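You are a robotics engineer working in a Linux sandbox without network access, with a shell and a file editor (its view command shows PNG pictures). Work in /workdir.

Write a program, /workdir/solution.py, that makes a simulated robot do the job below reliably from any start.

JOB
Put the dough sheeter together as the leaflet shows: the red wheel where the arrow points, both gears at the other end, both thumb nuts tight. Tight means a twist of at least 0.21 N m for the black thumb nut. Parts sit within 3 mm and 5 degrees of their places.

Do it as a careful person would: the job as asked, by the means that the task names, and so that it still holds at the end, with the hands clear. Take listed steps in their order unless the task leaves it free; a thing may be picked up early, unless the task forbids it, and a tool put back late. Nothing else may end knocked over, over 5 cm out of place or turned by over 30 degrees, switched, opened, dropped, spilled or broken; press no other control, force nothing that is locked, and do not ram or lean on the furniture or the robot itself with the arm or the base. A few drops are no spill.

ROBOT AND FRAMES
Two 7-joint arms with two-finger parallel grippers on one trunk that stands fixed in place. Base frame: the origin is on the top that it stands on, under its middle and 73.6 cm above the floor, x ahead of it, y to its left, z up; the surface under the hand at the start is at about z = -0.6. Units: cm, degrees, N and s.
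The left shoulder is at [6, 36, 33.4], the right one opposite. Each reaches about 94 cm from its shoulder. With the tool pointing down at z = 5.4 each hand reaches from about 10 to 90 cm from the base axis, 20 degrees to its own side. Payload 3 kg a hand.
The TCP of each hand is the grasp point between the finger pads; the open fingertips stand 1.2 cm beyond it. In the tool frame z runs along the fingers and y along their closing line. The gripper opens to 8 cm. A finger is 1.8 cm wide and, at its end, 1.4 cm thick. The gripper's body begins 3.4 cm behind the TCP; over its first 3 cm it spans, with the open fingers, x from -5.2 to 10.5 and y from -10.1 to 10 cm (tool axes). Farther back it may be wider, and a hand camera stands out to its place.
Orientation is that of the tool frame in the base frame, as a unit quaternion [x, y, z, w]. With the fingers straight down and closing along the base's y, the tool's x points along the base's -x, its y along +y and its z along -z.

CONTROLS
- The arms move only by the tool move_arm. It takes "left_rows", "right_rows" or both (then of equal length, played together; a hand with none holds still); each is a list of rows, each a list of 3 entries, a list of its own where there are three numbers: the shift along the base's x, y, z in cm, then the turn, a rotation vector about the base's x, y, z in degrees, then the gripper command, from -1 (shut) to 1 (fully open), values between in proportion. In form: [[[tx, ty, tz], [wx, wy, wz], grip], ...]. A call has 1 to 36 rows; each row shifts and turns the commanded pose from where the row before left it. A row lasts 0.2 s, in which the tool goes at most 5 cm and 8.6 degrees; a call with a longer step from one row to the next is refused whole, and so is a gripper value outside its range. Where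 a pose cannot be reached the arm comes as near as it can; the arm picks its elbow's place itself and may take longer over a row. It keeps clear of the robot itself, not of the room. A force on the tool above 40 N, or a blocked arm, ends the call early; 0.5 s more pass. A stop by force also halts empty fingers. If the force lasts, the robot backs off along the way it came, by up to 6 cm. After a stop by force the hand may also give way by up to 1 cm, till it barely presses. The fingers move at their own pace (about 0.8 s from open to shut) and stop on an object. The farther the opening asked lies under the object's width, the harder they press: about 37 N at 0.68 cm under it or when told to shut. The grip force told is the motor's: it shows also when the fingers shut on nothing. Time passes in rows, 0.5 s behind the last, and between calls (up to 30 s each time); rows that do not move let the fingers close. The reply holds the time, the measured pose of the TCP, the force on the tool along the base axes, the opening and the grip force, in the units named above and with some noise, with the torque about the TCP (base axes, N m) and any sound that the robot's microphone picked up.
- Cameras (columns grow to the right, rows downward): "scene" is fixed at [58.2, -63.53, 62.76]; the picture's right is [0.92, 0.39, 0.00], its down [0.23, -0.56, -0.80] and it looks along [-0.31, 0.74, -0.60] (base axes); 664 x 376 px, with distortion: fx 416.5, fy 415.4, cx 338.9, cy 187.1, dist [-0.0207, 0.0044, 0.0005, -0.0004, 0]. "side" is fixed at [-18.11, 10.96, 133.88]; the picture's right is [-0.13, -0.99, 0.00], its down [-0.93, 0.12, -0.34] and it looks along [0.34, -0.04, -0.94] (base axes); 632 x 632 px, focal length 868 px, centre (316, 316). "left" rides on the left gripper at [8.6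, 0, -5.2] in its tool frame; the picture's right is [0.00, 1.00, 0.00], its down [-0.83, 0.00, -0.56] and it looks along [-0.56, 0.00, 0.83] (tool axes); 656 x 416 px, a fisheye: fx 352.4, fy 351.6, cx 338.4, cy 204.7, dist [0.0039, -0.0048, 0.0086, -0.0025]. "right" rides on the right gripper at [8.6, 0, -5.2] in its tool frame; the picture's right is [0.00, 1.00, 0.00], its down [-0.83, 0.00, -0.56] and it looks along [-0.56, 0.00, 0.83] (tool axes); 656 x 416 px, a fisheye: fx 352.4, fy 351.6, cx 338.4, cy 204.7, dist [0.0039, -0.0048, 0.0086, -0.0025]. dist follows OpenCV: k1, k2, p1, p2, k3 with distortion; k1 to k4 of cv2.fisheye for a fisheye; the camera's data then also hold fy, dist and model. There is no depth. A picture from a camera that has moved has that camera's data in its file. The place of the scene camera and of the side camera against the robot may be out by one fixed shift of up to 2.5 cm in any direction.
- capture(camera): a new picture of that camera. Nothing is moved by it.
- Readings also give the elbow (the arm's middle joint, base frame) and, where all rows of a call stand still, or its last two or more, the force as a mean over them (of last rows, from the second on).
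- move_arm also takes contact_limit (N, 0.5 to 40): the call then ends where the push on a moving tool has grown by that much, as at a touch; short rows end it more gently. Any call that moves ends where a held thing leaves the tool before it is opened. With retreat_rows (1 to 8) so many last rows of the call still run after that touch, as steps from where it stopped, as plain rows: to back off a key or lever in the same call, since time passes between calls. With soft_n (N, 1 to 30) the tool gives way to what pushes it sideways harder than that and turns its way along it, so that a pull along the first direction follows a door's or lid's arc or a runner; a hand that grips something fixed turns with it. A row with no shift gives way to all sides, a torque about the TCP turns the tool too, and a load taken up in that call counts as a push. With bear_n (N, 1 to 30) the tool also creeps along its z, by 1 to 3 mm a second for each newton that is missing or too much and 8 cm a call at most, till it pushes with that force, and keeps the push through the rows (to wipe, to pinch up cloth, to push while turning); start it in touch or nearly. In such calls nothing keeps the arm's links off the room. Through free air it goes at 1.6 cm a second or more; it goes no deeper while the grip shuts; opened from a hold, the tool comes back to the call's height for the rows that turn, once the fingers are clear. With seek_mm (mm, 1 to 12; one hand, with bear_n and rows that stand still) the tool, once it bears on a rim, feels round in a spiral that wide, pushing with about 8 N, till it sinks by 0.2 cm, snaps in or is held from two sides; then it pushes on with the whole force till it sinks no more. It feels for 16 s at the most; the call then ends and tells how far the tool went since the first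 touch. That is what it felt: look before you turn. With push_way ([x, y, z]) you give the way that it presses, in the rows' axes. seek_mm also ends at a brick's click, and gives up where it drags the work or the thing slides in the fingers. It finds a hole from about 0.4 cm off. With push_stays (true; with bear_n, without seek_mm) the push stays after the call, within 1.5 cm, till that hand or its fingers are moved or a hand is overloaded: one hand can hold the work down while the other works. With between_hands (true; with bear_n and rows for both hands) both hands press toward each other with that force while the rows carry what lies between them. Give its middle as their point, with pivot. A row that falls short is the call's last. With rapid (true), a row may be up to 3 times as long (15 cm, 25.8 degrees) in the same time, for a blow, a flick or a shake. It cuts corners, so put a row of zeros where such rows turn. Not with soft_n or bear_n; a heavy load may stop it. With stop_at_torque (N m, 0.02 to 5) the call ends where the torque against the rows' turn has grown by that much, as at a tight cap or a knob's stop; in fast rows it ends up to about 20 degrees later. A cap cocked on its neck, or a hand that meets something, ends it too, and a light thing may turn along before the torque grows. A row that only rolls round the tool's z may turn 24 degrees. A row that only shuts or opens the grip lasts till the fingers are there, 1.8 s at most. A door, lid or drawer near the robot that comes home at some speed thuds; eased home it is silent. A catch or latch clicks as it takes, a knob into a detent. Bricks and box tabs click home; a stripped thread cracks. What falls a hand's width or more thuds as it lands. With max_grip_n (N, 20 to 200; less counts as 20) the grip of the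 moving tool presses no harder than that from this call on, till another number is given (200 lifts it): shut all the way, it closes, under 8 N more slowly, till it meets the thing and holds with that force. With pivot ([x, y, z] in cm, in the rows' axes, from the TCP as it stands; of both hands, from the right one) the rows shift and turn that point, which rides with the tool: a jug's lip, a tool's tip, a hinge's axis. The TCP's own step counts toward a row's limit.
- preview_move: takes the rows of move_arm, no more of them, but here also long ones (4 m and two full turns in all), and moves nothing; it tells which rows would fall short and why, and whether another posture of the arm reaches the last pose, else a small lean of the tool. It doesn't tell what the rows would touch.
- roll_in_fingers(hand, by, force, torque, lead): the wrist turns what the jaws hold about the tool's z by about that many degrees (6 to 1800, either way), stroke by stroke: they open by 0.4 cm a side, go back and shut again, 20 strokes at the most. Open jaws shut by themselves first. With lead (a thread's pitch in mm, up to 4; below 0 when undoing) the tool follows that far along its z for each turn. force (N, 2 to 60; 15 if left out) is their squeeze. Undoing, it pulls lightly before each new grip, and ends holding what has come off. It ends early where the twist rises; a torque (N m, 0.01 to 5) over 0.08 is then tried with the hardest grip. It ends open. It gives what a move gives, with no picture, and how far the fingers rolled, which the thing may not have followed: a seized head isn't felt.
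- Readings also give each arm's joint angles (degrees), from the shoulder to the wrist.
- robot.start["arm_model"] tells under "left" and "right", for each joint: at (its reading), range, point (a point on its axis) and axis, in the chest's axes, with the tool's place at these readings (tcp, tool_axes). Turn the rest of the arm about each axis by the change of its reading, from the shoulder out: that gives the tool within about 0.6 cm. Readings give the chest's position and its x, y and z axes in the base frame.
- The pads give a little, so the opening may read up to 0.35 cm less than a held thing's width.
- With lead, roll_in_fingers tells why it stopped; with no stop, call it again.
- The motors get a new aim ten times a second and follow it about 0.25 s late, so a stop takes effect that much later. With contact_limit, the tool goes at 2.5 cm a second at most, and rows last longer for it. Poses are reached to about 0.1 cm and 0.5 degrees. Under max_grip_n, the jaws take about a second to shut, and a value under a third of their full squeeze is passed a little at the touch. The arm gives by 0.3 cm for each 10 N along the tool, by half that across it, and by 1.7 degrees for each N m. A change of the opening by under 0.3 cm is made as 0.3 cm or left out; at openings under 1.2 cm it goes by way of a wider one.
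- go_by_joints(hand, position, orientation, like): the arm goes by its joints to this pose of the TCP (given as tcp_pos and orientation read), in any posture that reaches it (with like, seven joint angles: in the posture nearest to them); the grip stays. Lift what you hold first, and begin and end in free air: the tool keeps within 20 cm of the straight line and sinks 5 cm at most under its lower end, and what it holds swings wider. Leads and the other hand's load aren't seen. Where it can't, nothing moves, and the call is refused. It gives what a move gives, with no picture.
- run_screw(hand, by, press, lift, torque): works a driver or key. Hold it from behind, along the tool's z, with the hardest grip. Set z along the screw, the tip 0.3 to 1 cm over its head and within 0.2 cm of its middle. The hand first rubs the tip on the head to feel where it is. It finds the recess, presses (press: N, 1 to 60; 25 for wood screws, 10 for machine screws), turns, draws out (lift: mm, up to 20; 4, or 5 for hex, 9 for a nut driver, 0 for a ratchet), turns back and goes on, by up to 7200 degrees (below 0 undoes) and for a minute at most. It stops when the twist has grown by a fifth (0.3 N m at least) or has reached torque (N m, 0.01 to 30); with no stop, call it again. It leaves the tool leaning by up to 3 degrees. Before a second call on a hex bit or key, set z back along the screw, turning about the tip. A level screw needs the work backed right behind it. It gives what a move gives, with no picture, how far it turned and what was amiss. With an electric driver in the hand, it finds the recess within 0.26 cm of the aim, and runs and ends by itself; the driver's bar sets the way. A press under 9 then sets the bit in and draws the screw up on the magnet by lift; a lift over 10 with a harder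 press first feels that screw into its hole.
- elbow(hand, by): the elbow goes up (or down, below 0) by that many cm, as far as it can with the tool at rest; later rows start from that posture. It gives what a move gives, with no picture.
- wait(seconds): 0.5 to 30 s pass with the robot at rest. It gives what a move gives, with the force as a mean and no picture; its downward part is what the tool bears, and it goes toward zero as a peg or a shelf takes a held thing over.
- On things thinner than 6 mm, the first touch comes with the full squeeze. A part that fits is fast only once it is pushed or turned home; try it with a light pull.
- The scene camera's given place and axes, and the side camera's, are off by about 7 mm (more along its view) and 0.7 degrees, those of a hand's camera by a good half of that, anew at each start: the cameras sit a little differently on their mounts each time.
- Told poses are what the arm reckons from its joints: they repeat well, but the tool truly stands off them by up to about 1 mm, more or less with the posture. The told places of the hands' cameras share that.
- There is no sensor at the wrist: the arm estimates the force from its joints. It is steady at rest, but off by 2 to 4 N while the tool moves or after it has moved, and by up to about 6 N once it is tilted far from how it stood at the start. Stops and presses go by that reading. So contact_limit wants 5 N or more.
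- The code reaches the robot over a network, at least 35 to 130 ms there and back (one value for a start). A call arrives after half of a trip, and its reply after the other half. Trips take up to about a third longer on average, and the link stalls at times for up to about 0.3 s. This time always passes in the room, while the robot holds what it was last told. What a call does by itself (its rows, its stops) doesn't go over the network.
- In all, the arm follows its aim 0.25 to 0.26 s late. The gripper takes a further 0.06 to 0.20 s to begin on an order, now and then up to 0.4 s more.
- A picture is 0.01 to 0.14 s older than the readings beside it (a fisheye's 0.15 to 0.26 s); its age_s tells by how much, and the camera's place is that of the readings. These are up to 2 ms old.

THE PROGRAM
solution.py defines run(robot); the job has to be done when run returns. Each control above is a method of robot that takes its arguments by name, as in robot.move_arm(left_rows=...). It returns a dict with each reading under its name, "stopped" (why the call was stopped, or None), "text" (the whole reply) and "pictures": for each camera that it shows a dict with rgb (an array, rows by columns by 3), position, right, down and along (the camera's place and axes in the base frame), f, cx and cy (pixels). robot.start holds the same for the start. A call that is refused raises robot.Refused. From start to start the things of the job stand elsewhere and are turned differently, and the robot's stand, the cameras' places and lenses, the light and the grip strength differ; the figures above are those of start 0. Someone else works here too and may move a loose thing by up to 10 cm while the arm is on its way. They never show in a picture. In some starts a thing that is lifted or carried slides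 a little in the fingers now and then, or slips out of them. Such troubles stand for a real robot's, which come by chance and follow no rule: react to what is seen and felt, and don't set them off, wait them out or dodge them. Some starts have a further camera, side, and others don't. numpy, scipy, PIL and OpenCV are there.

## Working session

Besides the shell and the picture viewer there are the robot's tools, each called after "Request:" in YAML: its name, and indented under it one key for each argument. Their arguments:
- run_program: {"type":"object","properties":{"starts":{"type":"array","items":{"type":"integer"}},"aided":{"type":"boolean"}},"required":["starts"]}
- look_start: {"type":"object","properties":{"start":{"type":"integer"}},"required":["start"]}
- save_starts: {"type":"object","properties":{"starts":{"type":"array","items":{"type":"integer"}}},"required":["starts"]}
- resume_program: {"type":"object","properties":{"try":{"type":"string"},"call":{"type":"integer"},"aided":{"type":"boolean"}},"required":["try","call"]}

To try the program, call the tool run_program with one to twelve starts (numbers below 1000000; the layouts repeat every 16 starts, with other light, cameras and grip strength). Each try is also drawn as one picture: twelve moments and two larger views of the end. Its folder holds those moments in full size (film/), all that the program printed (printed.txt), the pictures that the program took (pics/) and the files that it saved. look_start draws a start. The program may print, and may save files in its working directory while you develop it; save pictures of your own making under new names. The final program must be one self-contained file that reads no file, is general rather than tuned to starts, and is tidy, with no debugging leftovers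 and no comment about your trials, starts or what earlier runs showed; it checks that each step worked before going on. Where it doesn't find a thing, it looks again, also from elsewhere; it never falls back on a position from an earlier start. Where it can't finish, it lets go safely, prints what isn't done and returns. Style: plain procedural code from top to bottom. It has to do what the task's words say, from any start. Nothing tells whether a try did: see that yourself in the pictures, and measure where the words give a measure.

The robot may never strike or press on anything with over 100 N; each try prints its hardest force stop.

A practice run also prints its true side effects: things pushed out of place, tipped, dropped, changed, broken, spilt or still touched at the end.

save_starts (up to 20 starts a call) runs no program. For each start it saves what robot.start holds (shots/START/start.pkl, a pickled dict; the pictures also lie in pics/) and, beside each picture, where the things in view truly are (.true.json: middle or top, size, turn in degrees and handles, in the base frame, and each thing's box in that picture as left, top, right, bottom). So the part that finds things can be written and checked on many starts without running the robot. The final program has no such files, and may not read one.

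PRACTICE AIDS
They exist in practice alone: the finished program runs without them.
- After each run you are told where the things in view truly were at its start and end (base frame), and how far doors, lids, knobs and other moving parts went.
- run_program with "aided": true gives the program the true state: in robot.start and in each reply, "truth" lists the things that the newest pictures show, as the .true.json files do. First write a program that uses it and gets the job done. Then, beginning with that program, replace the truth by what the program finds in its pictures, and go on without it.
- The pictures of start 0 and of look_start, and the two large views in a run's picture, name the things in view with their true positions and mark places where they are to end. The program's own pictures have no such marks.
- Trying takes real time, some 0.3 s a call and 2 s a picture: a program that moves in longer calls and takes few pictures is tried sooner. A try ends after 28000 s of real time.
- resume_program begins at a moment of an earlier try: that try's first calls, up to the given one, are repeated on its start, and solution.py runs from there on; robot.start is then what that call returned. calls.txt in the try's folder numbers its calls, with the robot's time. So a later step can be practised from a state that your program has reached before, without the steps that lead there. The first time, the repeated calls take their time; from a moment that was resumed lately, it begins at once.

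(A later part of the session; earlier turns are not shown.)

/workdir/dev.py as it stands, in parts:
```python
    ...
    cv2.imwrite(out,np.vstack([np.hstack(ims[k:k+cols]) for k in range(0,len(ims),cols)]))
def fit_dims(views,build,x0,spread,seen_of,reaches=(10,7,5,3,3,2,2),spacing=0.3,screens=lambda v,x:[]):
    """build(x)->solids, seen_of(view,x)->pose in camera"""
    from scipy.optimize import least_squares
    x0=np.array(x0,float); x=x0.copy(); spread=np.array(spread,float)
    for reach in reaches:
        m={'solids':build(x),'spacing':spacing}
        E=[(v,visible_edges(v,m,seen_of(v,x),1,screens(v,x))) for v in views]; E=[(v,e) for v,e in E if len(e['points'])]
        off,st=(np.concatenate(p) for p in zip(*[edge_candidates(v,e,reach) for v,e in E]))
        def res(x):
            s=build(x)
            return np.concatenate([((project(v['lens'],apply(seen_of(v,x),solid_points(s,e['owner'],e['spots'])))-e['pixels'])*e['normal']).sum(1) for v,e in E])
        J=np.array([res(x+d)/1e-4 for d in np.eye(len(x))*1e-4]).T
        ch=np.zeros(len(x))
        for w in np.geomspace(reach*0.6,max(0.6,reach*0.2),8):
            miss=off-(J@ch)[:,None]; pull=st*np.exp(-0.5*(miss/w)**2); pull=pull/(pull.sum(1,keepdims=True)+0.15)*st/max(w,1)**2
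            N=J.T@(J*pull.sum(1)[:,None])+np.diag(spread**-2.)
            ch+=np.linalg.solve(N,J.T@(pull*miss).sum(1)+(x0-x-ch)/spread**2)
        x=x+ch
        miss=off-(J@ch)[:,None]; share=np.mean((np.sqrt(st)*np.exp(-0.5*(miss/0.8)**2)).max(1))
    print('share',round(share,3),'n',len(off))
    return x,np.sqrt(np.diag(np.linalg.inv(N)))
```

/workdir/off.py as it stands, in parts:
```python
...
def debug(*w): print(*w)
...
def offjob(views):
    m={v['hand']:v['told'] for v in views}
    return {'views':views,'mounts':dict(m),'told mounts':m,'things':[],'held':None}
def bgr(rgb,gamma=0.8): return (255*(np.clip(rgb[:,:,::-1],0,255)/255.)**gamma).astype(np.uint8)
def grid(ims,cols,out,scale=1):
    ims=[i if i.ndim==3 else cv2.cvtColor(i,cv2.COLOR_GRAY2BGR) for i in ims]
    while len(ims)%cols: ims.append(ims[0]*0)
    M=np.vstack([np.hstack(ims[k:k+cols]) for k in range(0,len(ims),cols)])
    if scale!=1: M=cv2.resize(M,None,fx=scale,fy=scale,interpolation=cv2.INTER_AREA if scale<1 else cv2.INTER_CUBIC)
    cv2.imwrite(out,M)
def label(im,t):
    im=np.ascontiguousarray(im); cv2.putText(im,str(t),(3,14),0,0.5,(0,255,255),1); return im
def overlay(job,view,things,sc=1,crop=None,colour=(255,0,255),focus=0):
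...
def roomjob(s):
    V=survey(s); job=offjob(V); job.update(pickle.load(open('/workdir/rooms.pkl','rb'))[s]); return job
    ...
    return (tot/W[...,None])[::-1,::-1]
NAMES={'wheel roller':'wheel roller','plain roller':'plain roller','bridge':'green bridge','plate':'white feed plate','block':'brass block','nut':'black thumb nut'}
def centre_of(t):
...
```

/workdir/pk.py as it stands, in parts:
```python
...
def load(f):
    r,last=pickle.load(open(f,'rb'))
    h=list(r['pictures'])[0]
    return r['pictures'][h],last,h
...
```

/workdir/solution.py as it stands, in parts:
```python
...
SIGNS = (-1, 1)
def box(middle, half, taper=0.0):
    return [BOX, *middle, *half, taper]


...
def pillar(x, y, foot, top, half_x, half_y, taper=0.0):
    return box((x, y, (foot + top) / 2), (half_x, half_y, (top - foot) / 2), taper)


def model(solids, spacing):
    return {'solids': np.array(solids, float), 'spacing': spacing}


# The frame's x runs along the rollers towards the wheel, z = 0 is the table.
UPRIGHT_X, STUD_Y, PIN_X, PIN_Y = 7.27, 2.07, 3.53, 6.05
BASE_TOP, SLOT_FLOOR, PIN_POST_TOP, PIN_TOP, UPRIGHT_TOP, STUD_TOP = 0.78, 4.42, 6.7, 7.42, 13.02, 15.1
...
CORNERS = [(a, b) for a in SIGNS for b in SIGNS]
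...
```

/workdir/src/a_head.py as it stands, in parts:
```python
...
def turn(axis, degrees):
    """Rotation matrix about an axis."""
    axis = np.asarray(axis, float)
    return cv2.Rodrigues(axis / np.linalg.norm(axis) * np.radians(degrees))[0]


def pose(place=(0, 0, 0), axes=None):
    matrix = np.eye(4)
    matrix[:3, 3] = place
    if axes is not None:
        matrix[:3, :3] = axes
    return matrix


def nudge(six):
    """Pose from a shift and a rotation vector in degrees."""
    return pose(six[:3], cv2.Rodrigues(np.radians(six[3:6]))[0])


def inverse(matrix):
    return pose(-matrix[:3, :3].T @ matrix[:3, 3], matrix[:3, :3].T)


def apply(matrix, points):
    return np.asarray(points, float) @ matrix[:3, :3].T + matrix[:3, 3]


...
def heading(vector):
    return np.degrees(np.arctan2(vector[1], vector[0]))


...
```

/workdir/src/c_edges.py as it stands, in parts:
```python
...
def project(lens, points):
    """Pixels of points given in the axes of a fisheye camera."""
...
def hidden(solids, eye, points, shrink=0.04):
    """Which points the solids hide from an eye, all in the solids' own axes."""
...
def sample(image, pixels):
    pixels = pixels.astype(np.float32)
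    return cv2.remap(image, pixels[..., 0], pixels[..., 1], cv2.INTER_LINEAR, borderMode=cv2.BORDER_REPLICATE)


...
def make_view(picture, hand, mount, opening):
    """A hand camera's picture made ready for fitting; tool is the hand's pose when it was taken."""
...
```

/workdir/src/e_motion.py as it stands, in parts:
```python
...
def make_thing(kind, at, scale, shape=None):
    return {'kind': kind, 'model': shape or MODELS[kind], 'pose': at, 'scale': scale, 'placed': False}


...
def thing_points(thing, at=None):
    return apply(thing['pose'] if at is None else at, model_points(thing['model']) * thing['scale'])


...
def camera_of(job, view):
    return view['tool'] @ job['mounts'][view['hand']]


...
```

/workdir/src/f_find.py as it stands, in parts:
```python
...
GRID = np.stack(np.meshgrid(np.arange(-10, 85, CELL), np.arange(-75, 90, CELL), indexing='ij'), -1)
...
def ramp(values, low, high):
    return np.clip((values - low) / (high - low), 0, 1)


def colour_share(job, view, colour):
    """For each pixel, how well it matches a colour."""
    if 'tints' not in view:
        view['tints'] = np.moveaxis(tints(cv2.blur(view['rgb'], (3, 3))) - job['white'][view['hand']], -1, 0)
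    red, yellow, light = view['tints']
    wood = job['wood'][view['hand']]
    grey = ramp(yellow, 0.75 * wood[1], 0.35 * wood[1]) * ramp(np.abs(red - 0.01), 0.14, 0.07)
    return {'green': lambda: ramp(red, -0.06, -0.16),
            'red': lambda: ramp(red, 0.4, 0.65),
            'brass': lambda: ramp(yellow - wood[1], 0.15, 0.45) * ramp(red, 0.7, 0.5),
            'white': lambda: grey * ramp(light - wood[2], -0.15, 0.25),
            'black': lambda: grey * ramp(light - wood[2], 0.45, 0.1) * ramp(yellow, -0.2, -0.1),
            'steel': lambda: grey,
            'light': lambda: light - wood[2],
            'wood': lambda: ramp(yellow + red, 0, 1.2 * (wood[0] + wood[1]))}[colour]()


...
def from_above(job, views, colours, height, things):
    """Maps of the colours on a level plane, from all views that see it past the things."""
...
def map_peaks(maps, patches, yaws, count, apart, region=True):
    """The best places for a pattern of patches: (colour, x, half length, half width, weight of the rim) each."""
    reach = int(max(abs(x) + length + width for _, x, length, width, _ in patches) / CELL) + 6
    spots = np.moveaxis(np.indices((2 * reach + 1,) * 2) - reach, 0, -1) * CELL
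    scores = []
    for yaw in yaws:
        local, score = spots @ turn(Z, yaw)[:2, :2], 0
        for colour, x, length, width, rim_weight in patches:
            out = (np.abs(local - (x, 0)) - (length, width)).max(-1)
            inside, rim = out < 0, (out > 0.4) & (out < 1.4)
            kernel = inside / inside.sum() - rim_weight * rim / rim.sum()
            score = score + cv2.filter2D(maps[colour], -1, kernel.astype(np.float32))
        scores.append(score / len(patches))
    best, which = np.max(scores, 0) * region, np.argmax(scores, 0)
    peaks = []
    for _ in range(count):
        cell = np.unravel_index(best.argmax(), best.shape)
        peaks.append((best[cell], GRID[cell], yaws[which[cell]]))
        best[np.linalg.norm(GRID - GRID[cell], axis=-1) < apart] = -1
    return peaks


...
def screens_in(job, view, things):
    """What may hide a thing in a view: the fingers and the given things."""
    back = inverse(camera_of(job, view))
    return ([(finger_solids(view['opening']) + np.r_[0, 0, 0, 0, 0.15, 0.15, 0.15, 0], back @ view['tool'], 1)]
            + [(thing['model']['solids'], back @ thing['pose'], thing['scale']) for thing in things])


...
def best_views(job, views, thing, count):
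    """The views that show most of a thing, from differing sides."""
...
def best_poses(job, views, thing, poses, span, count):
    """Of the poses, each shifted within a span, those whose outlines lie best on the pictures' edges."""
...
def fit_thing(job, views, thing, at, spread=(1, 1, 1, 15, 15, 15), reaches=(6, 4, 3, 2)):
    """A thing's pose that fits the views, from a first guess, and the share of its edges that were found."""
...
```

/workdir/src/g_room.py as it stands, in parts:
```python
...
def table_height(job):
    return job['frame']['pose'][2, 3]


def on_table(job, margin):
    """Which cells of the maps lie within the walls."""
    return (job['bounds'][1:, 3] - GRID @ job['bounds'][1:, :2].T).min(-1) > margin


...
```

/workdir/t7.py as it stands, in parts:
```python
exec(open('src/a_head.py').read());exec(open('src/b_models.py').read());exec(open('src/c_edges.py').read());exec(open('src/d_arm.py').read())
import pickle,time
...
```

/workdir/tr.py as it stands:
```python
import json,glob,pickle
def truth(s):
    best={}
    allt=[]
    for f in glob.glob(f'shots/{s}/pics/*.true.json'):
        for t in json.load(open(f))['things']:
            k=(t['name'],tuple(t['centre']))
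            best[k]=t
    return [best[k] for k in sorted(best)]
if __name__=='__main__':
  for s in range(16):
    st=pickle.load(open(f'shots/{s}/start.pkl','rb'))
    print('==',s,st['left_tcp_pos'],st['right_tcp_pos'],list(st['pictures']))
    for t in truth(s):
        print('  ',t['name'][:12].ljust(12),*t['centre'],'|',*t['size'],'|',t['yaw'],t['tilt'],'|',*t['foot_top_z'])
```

```bash
cd /workdir; cat > t13.py <<'E'
exec(open('/workdir/off.py').read())
ims=[]
for s in (0,2,4,5,7,10,11,13):
    job=roomjob(s); fr=job['frame']
    G=np.stack(np.meshgrid(np.arange(-3,3,0.02),np.arange(-5.8,-8.8,-0.02)),-1); P=np.dstack([G,np.full(G.shape[:2],BASE_TOP)])*fr['scale']
    best=[]
    for v in job['views']:
        seen=inverse(camera_of(job,v))@fr['pose']; eye=inverse(seen)[:3,3]/fr['scale']
        if hidden(fr['model']['solids'][1:],eye,P[::20,::20].reshape(-1,3)/fr['scale']).mean()<0.1:
            px=project(v['lens'],apply(seen,P)); 
            if px.min()>0 and px[...,0].max()<650 and px[...,1].max()<400: best.append((np.linalg.norm(eye),sample(v['rgb'],px)))
    best.sort(key=lambda b:b[0]); print(s,len(best),heading(fr['pose'][:3,0]))
    ims+= [label(bgr(b[1]),s) for b in best[:2]]
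grid(ims,4,'v/b.png')
E
python3 t13.py
```

```text
0 0 -91.04542696964081
2 1 -89.97429517011685
4 0 -85.19490095334777
5 1 -85.85380940832559
7 0 -84.60983321572908
10 3 -93.99765958114256
11 0 -92.81900442578522
13 0 -91.90312095925594
```

View /workdir/v/b.png

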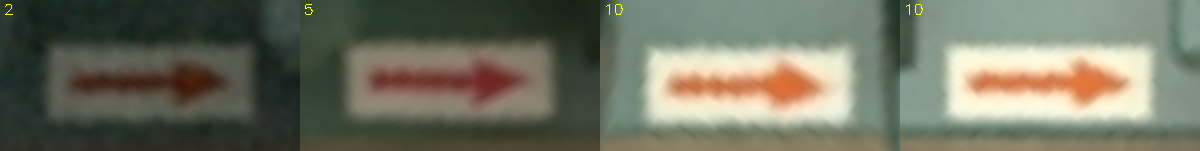

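```bash
cd /workdir; ls runs/003_start0 | head -80 | tr '\n' ' '; cat > t14.py <<'E'
exec(open('/workdir/off.py').read())
import json
ims=[]
fs=sorted(glob.glob('runs/003_start0/*.pkl')); 
for f in fs:
    r,last=pickle.load(open(f,'rb')); h=list(r['pictures'])[0]
    ims.append(label(cv2.resize(bgr(r['pictures'][h]['rgb']),None,fx=.4,fy=.4,interpolation=cv2.INTER_AREA),os.path.basename(f)[:-4]))
grid(ims,7,'v/b.png')
E
python3 t14.py
```

```text
block0.pkl block1.pkl block2.pkl block3.pkl block4.pkl bridge0.pkl bridge1.pkl bridge2.pkl bridge3.pkl bridge4.pkl calls.txt film film.png fr0.pkl fr1.pkl fr2.pkl fr3.pkl fr4.pkl fr5.pkl fr6.pkl leaf0.pkl leaf1.pkl leaf2.pkl leaf3.pkl leaf4.pkl leaf5.pkl leaf6.pkl leaf7.pkl nut0.pkl nut1.pkl nut2.pkl pics plain0.pkl plain1.pkl plain2.pkl plain3.pkl plain4.pkl plate0.pkl plate1.pkl plate2.pkl plate3.pkl plate4.pkl printed.txt scene.pkl side.pkl solution.py wheel0.pkl wheel1.pkl wheel2.pkl wheel3.pkl wheel4.pkl Traceback (most recent call last):
  File "/workdir/t14.py", line 8, in <module>
    grid(ims,7,'v/b.png')
    ~~~~^^^^^^^^^^^^^^^^^
  File "<string>", line 20, in grid
    return _nx.concatenate(arrs, 1, dtype=dtype, casting=casting)
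           ~~~~~~~~~~~~~~~^^^^^^^^^^^^^^^^^^^^^^^^^^^^^^^^^^^^^^^
ValueError: all the input array dimensions except for the concatenation axis must match exactly, but along dimension 0, the array at index 0 has size 166 and the array at index 3 has size 150
```

View /workdir/v/b.png

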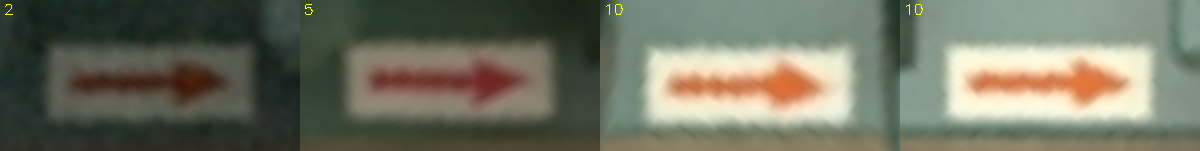

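```bash
cd /workdir; cat > t14.py <<'E'
exec(open('/workdir/off.py').read())
ims=[]
for n in 'plain0 plain1 plain2 plain3 bridge1 bridge2 bridge3 nut0 nut1'.split():
    r,last=pickle.load(open('runs/003_start0/%s.pkl'%n,'rb')); h=list(r['pictures'])[0]
    ims.append(label(bgr(r['pictures'][h]['rgb'],0.7),n))
grid(ims,3,'v/b.png')
E
python3 t14.py
```

```text
(no output)
```

View /workdir/v/b.png

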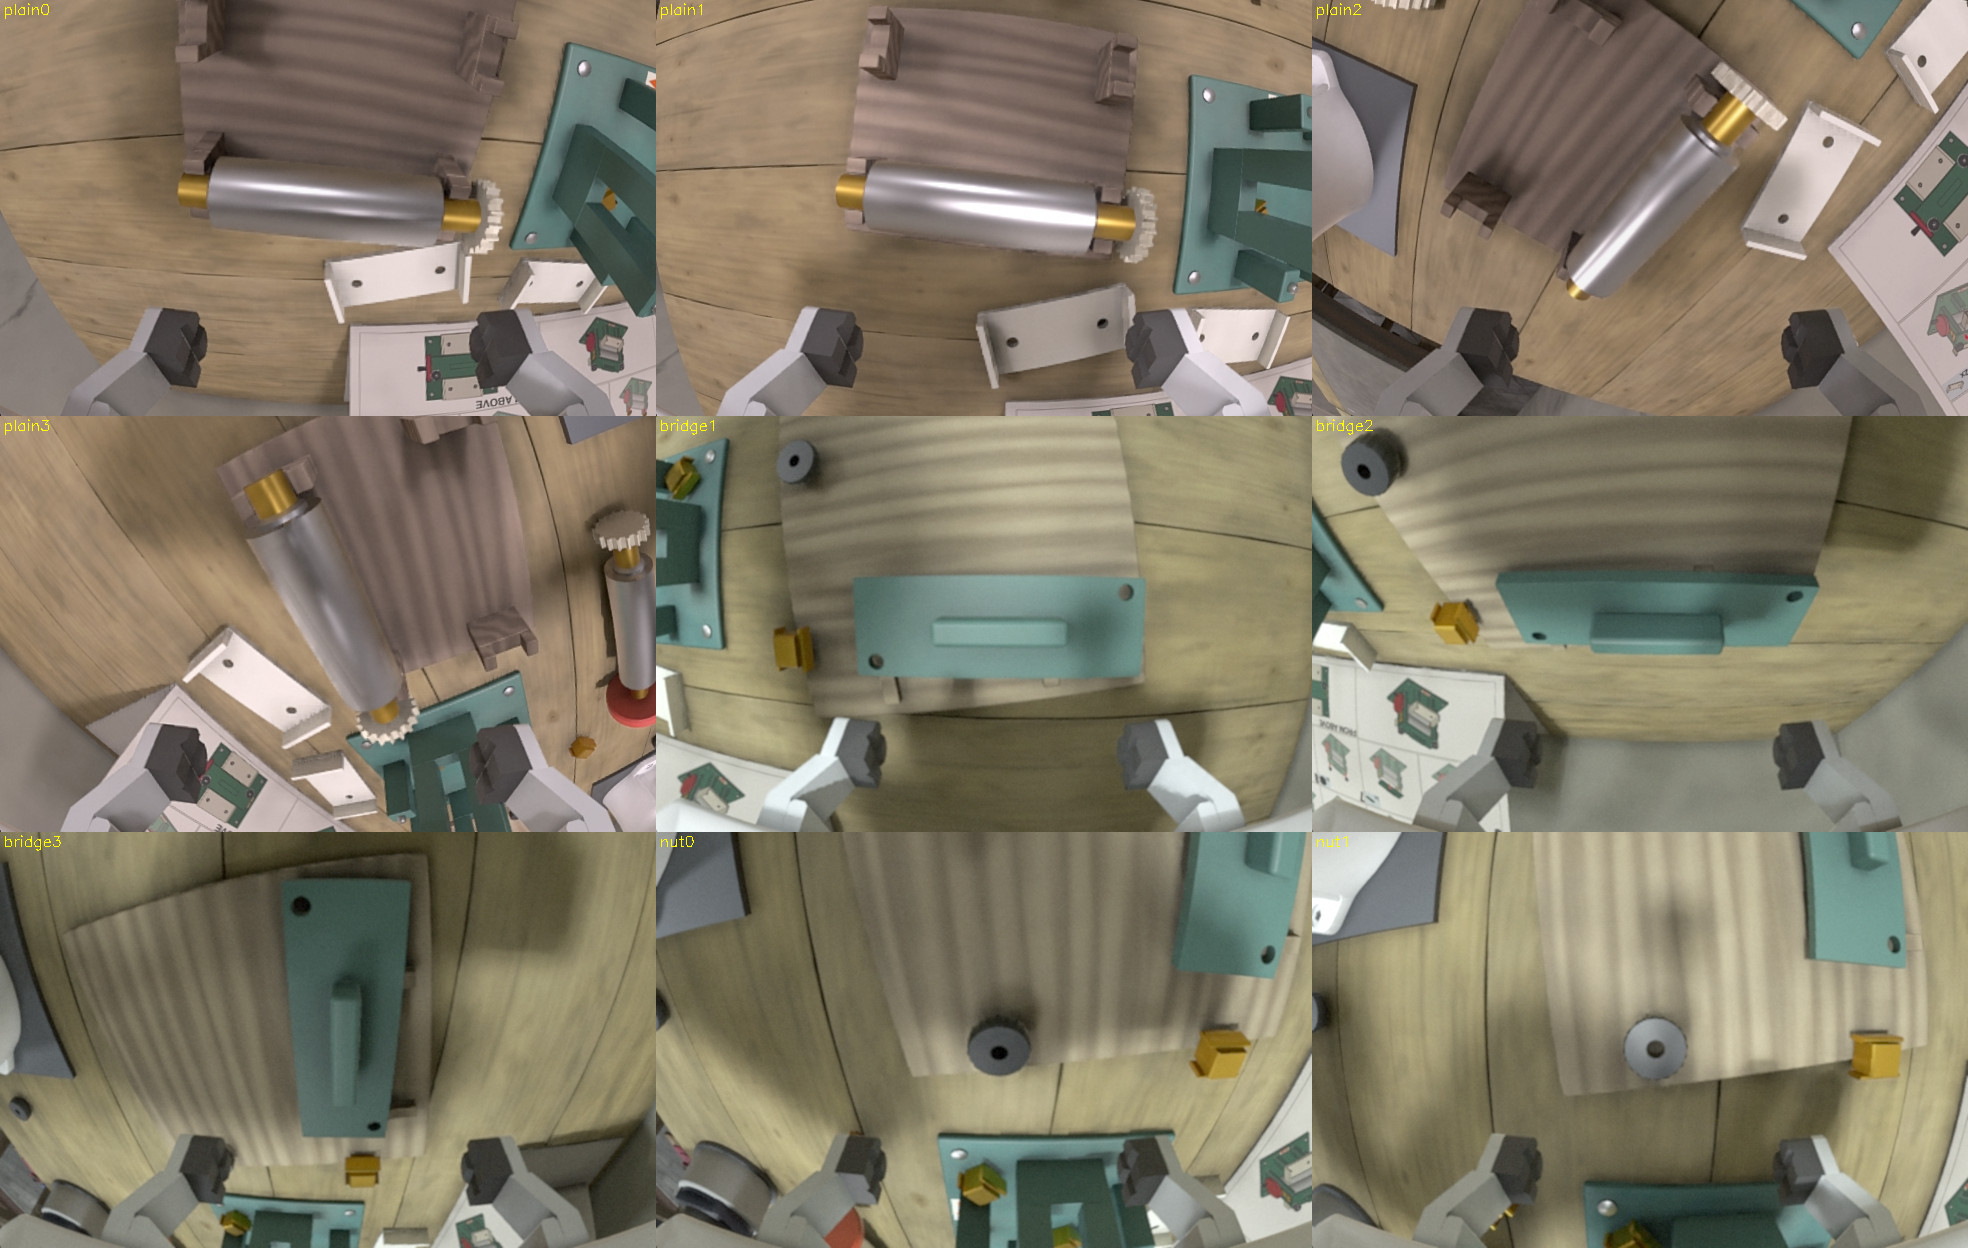

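```bash
cd /workdir; cat > t15.py <<'E'
exec(open('/workdir/off.py').read())
src=open('dev.py').read(); exec(src[src.index('def fit_dims'):])
job=roomjob(0); job['things']=pickle.load(open('v/things0.pkl','rb')); job['frame']=job['things'][0]
V=[]
for n in 'plain0 plain1 plain2 plain3 plain4 wheel0 wheel1 wheel2 wheel3 wheel4 plate0 plate1 plate2'.split():
    r,last=pickle.load(open('runs/003_start0/%s.pkl'%n,'rb')); h=list(r['pictures'])[0]
    v=make_view(r['pictures'][h],h,job['told mounts'][h],8); v['name']=n; V.append(v)
V=V[:5]+job['views'][:5]
pr=[t for t in job['things'] if t['kind']=='plain roller'][0]; s=job['frame']['scale']; print(s,pr['pose'])
yaw=heading(pr['pose'][:3,0])
at=pose((*pr['pose'][:2,3],table_height(job)),turn(Z,yaw))@pose((0,-4.6,0))
def build(x):
    hx,hy,hz,fx,fy,a,b,top,slot,floor=x[4:]
    S=[pillar(0,0,0,hz,hx,hy)]
    for i,j in CORNERS:
        S.append(pillar(i*fx,j*fy,hz,floor,a,b))
        for k in SIGNS: S.append(pillar(i*fx,j*fy+k*(b+slot)/2,floor,top,a,(b-slot)/2))
    return np.array(S)
seen=lambda v,x: inverse(camera_of(job,v))@at@nudge(np.r_[x[:3],0,0,x[3]])
x,sd=fit_dims(V,build,[0,0,0,0,9.6,8.1,1,7.27,4.6,.7,1.9,5.15,1.1,4.0],[1,1,.1,2]+[.5]*10,seen,screens=lambda v,x:screens_in(job,v,[pr]))
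print(x,sd,x[4:]/s)
t=make_thing('rest',at@nudge(np.r_[x[:3],0,0,x[3]]),1,model(build(x),.3)); print(apply(inverse(t['pose']),pr['pose'][:3,3]))
grid([overlay(job,v,[t],2,(900,700)) for v in V[:4]],2,'v/b.png')
E
python3 t15.py
```

```text
1.0028501086169588 [[ -0.11   0.99   0.12  33.64]
 [ -0.99  -0.11  -0.01 -24.97]
 [  0.01  -0.12   0.99   4.31]
 [  0.     0.     0.     1.  ]]
share 0.463 n 5477
[-0.17 -0.07  0.38  0.09  9.65  8.03  0.25  7.35  4.58  0.59  1.9   4.41  1.1   3.19] [0.   0.   0.04 0.02 0.01 0.01 0.05 0.   0.   0.   0.   0.05 0.   0.05] [9.62 8.01 0.25 7.32 4.56 0.58 1.9  4.4  1.1  3.18]
[0.18 4.67 4.53]
```

View /workdir/v/b.png

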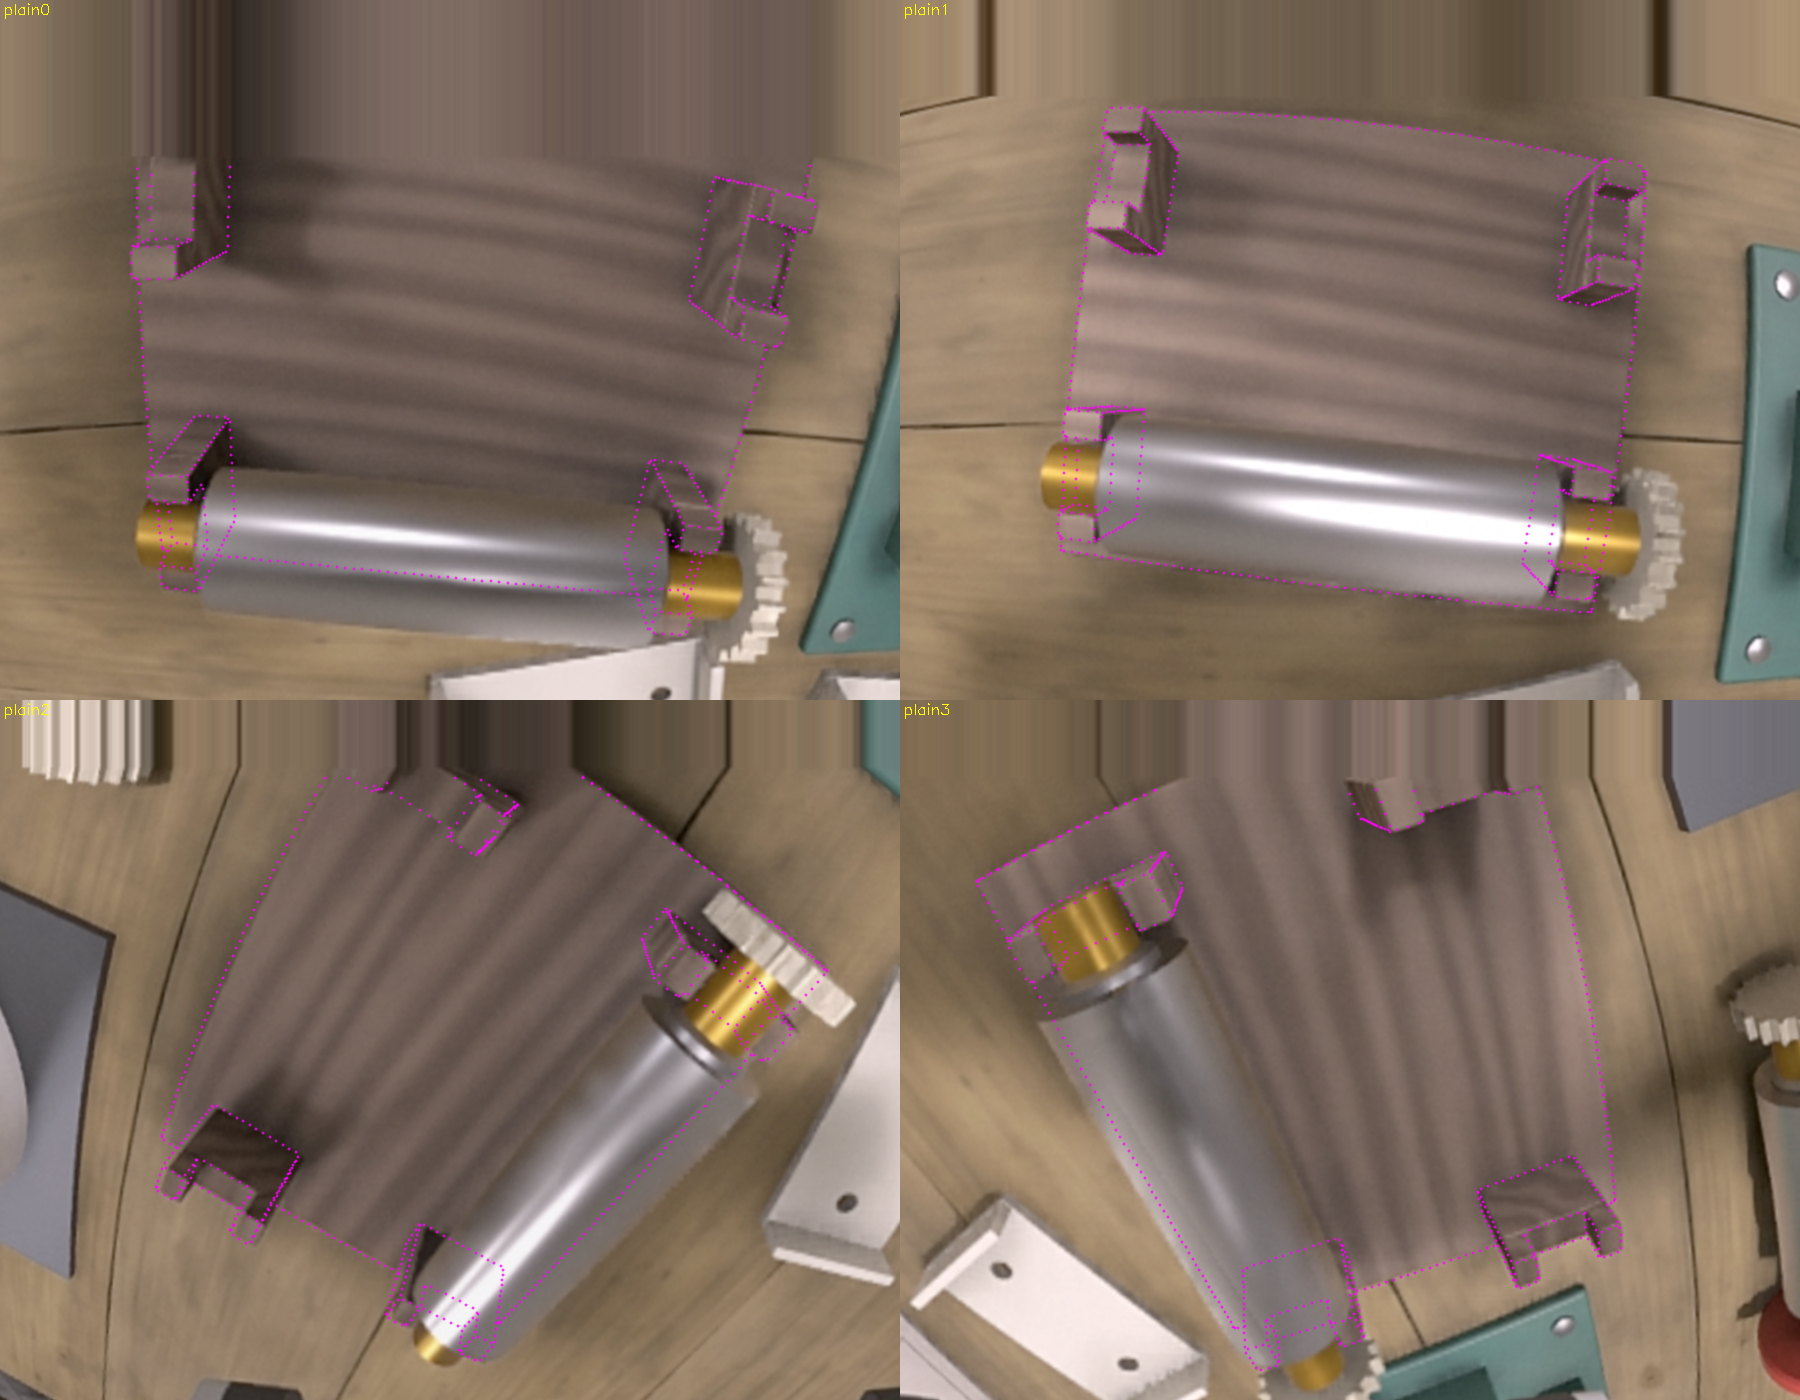

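```bash
cd /workdir; python3 - <<'E'
s=open('src/b_models.py').read()
s=s.replace('''}
SHEET =''','''    'rest': model([pillar(0, 0, 0, 1.0, 9.62, 8.01)] + [pillar(a * 7.3, b * 4.56, 1.0, 3.95, 0.58, 1.9) for a, b in CORNERS]
                  + [pillar(a * 7.3, b * 4.56 + c * 1.5, 3.95, 5.15, 0.58, 0.4) for a, b in CORNERS for c in SIGNS], 0.4),
}
SHEET =''')
open('src/b_models.py','w').write(s)
s=open('src/f_find.py').read()
s=s.replace('''        local, score = spots @ turn(Z, yaw)[:2, :2], 0
''','''        local, kernels = spots @ turn(Z, yaw)[:2, :2], {}
''').replace('''            kernel = inside / inside.sum() - rim_weight * rim / rim.sum()
            score = score + cv2.filter2D(maps[colour], -1, kernel.astype(np.float32))
        scores.append(score / len(patches))
''','''            kernels[colour] = kernels.get(colour, 0) + inside / inside.sum() - rim_weight * rim / rim.sum()
        scores.append(sum(cv2.filter2D(maps[colour], -1, kernels[colour]) for colour in kernels) / len(patches))
''')
open('src/f_find.py','w').write(s)
E
cat >> src/g_room.py <<'E'


def stripe_map(job):
    """Where the table bears the boldly striped wood of the parts board and the roller rest."""
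    light = from_above(job, job['views'], ['light'], table_height(job) + 1, job['things'])['light']
    fine = np.clip(light - cv2.GaussianBlur(light, (0, 0), 2), -0.04, 0.04)
    across, down = cv2.Sobel(fine, -1, 1, 0), cv2.Sobel(fine, -1, 0, 1)
    xx, yy, xy = (cv2.GaussianBlur(square, (0, 0), 1.5) for square in (across * across, down * down, across * down))
    return cv2.medianBlur(ramp(np.sqrt(np.hypot(xx - yy, 2 * xy)), 0.05, 0.11).astype(np.float32), 5)


def find_rest(job, stripes):
    """The rest has a known shape with four forks."""
    rest = make_thing('rest', pose(), job['frame']['scale'])
    best = 0, None
    for _, place, yaw in map_peaks({'stripes': stripes}, [('stripes', 0, 9.6, 8, 0.8)], range(0, 180, 5), 3, 15, on_table(job, 5)):
        rest['pose'] = pose((*place, table_height(job)), turn(Z, yaw))
        views = best_views(job, job['views'], rest, 6)
        poses = [rest['pose'] @ pose(axes=turn(Z, quarter + off)) for quarter in (0, 90) for off in range(-12, 13, 3)]
        for guess in best_poses(job, views[:4], rest, poses, (4, 4, 0), 2):
            at, share = fit_thing(job, views, rest, guess, (1, 1, 0.1, 0.1, 0.1, 3))
            debug('   rest', place, yaw, round(share, 2))
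            best = max(best, (share, at), key=lambda pair: pair[0])
    rest['pose'] = best[1]
    job['things'].append(rest)
    return best[0]
E
cat > t16.py <<'E'
exec(open('/workdir/off.py').read())
ims=[]
for s in map(int,sys.argv[1:]):
    job=roomjob(s); job['things']=pickle.load(open('v/things%d.pkl'%s,'rb')); job['frame']=job['things'][0]
    st=stripe_map(job); t0=time.time(); sh=find_rest(job,st); r=job['things'][-1]
    pr=[t for t in job['things'] if t['kind']=='plain roller'][0]
    print(s,round(sh,2),apply(inverse(r['pose']),pr['pose'][:3,3]),round(time.time()-t0))
    ims.append(label((st*255).astype(np.uint8)[::-1,::-1][60:340,60:560].copy(),s))
grid(ims,4,'v/b%s.png'%sys.argv[1])
E
export OMP_NUM_THREADS=1; python3 t16.py 0 1 2 3 4 5 6 7 > v/a.txt & python3 t16.py 8 9 10 11 12 13 14 15 > v/b.txt; wait; cat v/a.txt v/b.txt | awk '/rest/{printf "%s ",$NF; next}{print}'
```

```text
0.27 0.27 0.5 0.5 0.22 0.22 0 0.5 [-0.01 -4.62  5.01] 3
0.24 0.2 0.55 0.55 0.26 0.29 1 0.55 [-0.03 -4.32  4.8 ] 2
0.26 0.26 0.26 0.26 0.19 0.19 2 0.26 [  1.05 -56.38   5.02] 2
0.39 0.38 0.29 0.29 0.18 0.17 3 0.39 [0.01 4.77 5.18] 2
0.26 0.26 0.21 0.19 0.16 0.16 4 0.26 [-48.43  -5.4    4.99] 2
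0.2 0.2 0.39 0.39 0.25 0.2 5 0.39 [ 0.15 -4.38  4.74] 2
0.23 0.2 0.47 0.47 0.15 0.15 6 0.47 [ 0.01 -4.85  5.19] 3
0.44 0.44 0.23 0.27 0.24 0.23 7 0.44 [-0.05 -4.42  4.92] 2
0.49 0.49 0.23 0.18 0.15 0.15 8 0.49 [0.07 4.71 5.02] 3
0.44 0.44 0.26 0.31 0.21 0.18 9 0.44 [-0.05 -4.67  4.98] 3
0.18 0.18 0.51 0.51 0.24 0.23 10 0.51 [0.02 4.91 5.14] 2
0.43 0.43 0.23 0.24 0.24 0.2 11 0.43 [ 0.07 -4.42  4.58] 3
0.46 0.46 0.27 0.25 0.28 0.26 12 0.46 [-0.04 -4.38  4.74] 2
0.46 0.46 0.23 0.24 0.24 0.27 13 0.46 [-0.02 -4.21  4.58] 3
0.25 0.25 0.52 0.52 0.16 0.16 14 0.52 [-0.03  4.45  4.54] 2
0.2 0.2 0.43 0.43 0.24 0.24 15 0.43 [-0.01 -4.76  4.99] 2
```

View /workdir/v/b8.png

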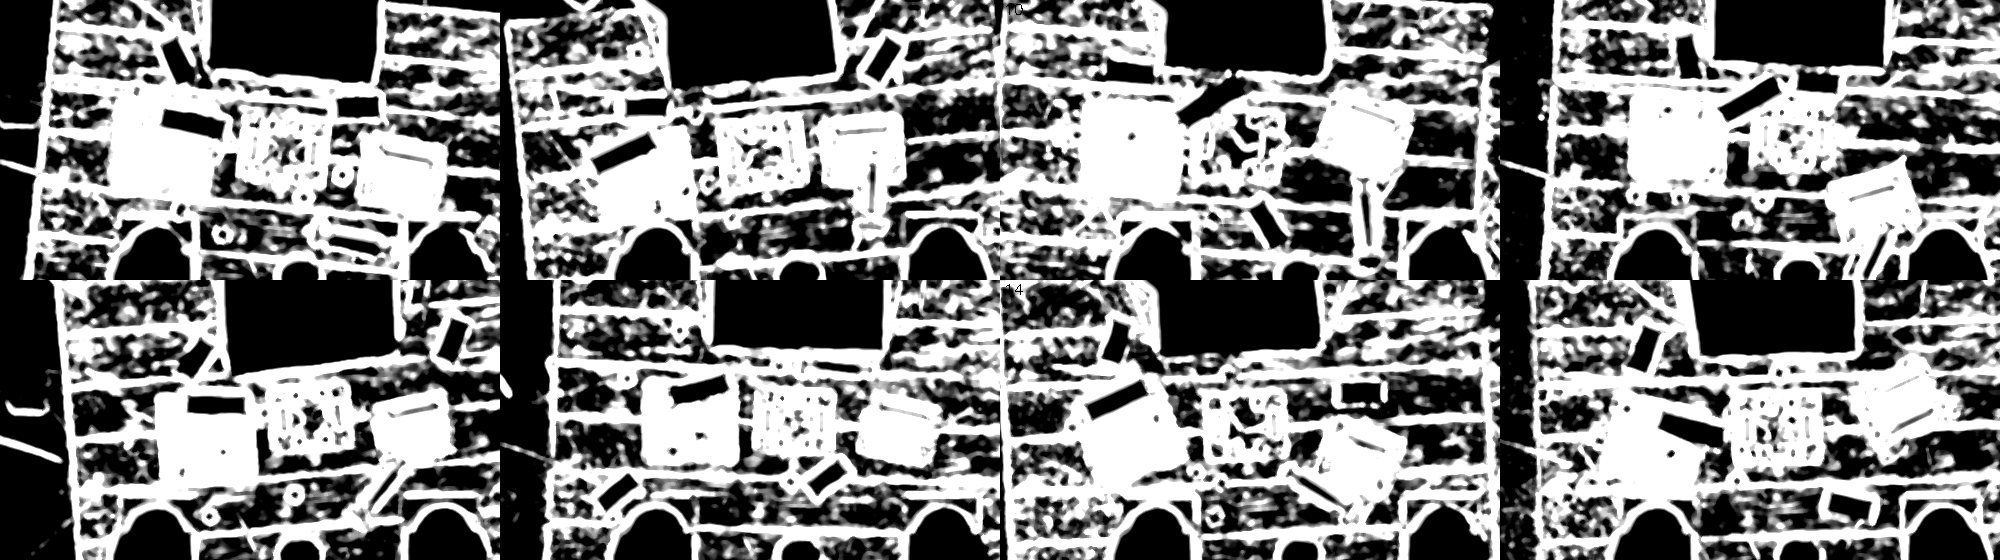

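```bash
cd /workdir; python3 - <<'E'
s=open('src/f_find.py').read()
s=s.replace("""'light': lambda: light - wood[2],""","""'grain': lambda: np.clip(light - cv2.GaussianBlur(light, (0, 0), 4), -0.04, 0.04),""")
open('src/f_find.py','w').write(s)
s=open('src/g_room.py').read()
s=s[:s.index('def stripe_map')]+'''def footprint(thing, margin):
    """Which cells of the maps lie under a thing's bounding box."""
    points = thing_points(thing, pose(axes=turn(Z, -heading(thing['pose'][:3, 0])) @ thing['pose'][:3, :3]))[:, :2]
    local = (GRID - thing['pose'][:2, 3]) @ turn(Z, heading(thing['pose'][:3, 0]))[:2, :2]
    return ((local > points.min(0) - margin) & (local < points.max(0) + margin)).all(-1)


def stripe_map(job):
    """Where the table bears the boldly striped wood of the parts board and the roller rest."""
    grain = from_above(job, job['views'], ['grain'], table_height(job) + 1, job['things'])['grain']
    across, down = cv2.Sobel(grain, -1, 1, 0), cv2.Sobel(grain, -1, 0, 1)
    xx, yy, xy = (cv2.GaussianBlur(square, (0, 0), 1.5) for square in (across * across, down * down, across * down))
    bold = np.sqrt(np.hypot(xx - yy, 2 * xy))
    usual = np.median(bold[on_table(job, 2) & (bold > 0.002)])
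    return cv2.medianBlur(ramp(bold, 1.3 * usual, 2.6 * usual).astype(np.float32), 5)


def find_rest(job, stripes):
    """The rest has a known shape with four forks."""
    rest, best = make_thing('rest', pose(), job['frame']['scale']), (0, None)
    region = on_table(job, 5) & ~footprint(job['frame'], 6)
    for _, place, yaw in map_peaks({'stripes': stripes}, [('stripes', 0, 9.6, 8, 0.8)], range(0, 180, 5), 4, 10, region):
        rest['pose'] = pose((*place, table_height(job)), turn(Z, yaw))
        views = best_views(job, job['views'], rest, 6)
        poses = [rest['pose'] @ pose(axes=turn(Z, quarter + off)) for quarter in (0, 90) for off in range(-15, 16, 3)]
        guess, = best_poses(job, views[:4], rest, poses, (4, 4, 0), 1)
        at, share = fit_thing(job, views, rest, guess, (1, 1, 0.1, 0.1, 0.1, 3))
        debug('   rest', place, yaw, round(share, 2))
        best = max(best, (share, at), key=lambda pair: pair[0])
    rest['pose'] = best[1]
    job['things'].append(rest)
    return best[0]


def find_board(job, stripes):
    """The board's size is its own: each of its edges is looked for by itself."""
    region = on_table(job, 5) & ~footprint(job['frame'], 6) & ~footprint(job['things'][-1], 6)
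    (_, place, yaw), = map_peaks({'stripes': stripes}, [('stripes', 0, 11.5, 10.8, 0.8)], range(0, 180, 5), 1, 10, region)
    board = make_thing('board', pose((*place, table_height(job)), turn(Z, yaw)), 1.0, slab(11.5, 10.8))
    views, best = best_views(job, job['views'], board, 6), (0, None, None)
    poses = [board['pose'] @ pose(axes=turn(Z, quarter + off)) for quarter in (0, 90) for off in range(-12, 13, 2)]
    for length in (11, 11.4, 11.8, 12.2):
        for width in (9.8, 10.2, 10.6, 11, 11.4):
            board['model'] = slab(length, width)
            guess, = best_poses(job, views[:4], board, poses, (2, 2, 0), 1)
            at, share = fit_thing(job, views, board, guess, (1, 1, 0.1, 0.1, 0.1, 3), (4, 2))
            best = max(best, (share, at, board['model']), key=lambda trial: trial[0])
    _, board['pose'], board['model'] = best
    job['things'].append(board)
    return best[0]
'''
open('src/g_room.py','w').write(s)
s=open('src/b_models.py').read()
s=s.replace('''# The frame's x runs''','''def slab(half_length, half_width):
    return model([pillar(0, 0, 0, 1.0, half_length, half_width)], 0.5)


# The frame's x runs''')
open('src/b_models.py','w').write(s)
E
cat > t16.py <<'E'
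exec(open('/workdir/off.py').read())
ims=[];im2=[]
for s in map(int,sys.argv[1:]):
    job=roomjob(s); job['things']=pickle.load(open('v/things%d.pkl'%s,'rb')); job['frame']=job['things'][0]
    st=stripe_map(job); t0=time.time(); sh=find_rest(job,st); r=job['things'][-1]
    pr=[t for t in job['things'] if t['kind']=='plain roller'][0]
    t1=time.time(); sb=find_board(job,st); b=job['things'][-1]; tb=[t for t in truth(s) if 'board' in t['name']]
    print(s,round(sh,2),apply(inverse(r['pose']),pr['pose'][:3,3]),round(t1-t0),'board',round(sb,2),b['pose'][:2,3],b['model']['solids'][0,4:6]*2,round(heading(b['pose'][:3,0])),[(t['centre'],t['size'],t['yaw']) for t in tb],round(time.time()-t1))
    ims.append(label((st*255).astype(np.uint8)[::-1,::-1][60:340,60:560].copy(),s))
    pickle.dump(job['things'],open('v/all%d.pkl'%s,'wb'))
grid(ims,4,'v/b%s.png'%sys.argv[1])
E
export OMP_NUM_THREADS=1; python3 t16.py 0 1 2 3 4 5 6 7 > v/a.txt & python3 t16.py 8 9 10 11 12 13 14 15 > v/b.txt; wait; cat v/a.txt v/b.txt | awk '/rest/{printf "%s ",$NF; next}{print}'
```

```text
0.18 0.25 0.16 0.16 0 0.25 [-1.94  5.99  5.06] 3 board 0.43 [27.85 28.23] [22.  22.8] -173 [([33.7, 29.1, 0.4], [23.0, 22.7, 1.9], -82.0)] 5
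0.22 0.55 0.2 0.27 1 0.55 [-0.03 -4.32  4.8 ] 3 board 0.48 [29.27 21.85] [23.6 19.6] 77 [([29.1, 21.9, 0.8], [23.8, 20.2, 1.7], -103.0)] 5
0.25 0.48 0.24 0.21 2 0.48 [-0.03 -4.5   4.8 ] 3 board 0.6 [31.82 19.99] [22.  21.2] 180 [] 5
0.29 0.4 0.23 0.24 3 0.4 [-0.05 -4.8   5.43] 3 board 0.54 [32.29 27.81] [22.8 19.6] 88 [([32.3, 27.9, 0.5], [22.7, 19.6, 1.8], -92.0)] 6
0.2 0.22 0.37 0.14 4 0.37 [-0.04 -4.62  4.84] 3 board 0.35 [27.64 24.33] [22.8 22.8] -176 [] 5
0.42 0.29 0.21 0.2 5 0.42 [ 0.17 -4.42  4.84] 3 board 0.51 [27.74 34.91] [23.6 20.4] 95 [] 5
0.23 0.17 0.2 0.22 6 0.23 [-47.94  -0.09   4.9 ] 3 board 0.38 [ 26.84 -17.33] [22.  19.6] -6 [] 6
0.44 0.26 0.24 0.18 7 0.44 [-0.01 -4.39  4.72] 3 board 0.51 [27.03 31.11] [22.  21.2] 99 [] 6
0.23 0.48 0.23 0.26 8 0.48 [0.07 4.71 5.05] 3 board 0.46 [31.05 34.49] [24.4 19.6] 84 [([34.2, 34.1, 0.2], [24.3, 21.5, 1.9], -95.0)] 4
0.23 0.19 0.26 0.19 9 0.26 [-0.85 -5.42  5.08] 3 board 0.59 [25.32 38.87] [22.8 21.2] 96 [([25.4, 38.9, 0.6], [23.0, 21.1, 1.9], -84.0)] 5
0.3 0.3 0.45 0.21 10 0.45 [-0.03 -4.93  5.12] 3 board 0.68 [32.58 42.44] [24.4 22. ] 86 [([33.1, 42.3, 0.1], [24.3, 21.3, 1.8], -94.0)] 6
0.21 0.17 0.43 0.23 11 0.43 [ 0.07 -4.42  4.58] 3 board 0.41 [34.62 30.32] [23.6 22.8] 176 [([35.9, 30.2, 0.8], [22.6, 21.2, 1.7], -94.0)] 5
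0.24 0.46 0.28 0.25 12 0.46 [-0.04 -4.38  4.74] 3 board 0.4 [27.32 23.13] [22.8 21.2] 95 [([30.8, 23.3, 0.4], [22.7, 21.7, 1.7], -85.0)] 5
0.24 0.46 0.2 0.17 13 0.46 [-0.02 -4.21  4.58] 3 board 0.44 [34.34 27.25] [22.  19.6] 90 [([34.5, 27.1, 0.5], [22.0, 20.0, 1.9], -90.0)] 4
0.22 0.48 0.18 0.18 14 0.48 [ 0.02 -4.43  4.51] 3 board 0.48 [30.77 42.38] [22.  20.4] 111 [([31.6, 42.9, 0.2], [22.6, 22.3, 1.7], -69.0)] 5
0.21 0.47 0.21 0.2 15 0.47 [-0.04 -4.74  4.82] 3 board 0.41 [29.69 36.25] [24.4 19.6] 77 [([29.1, 36.3, 0.3], [24.3, 20.8, 1.7], -103.0)] 5
```

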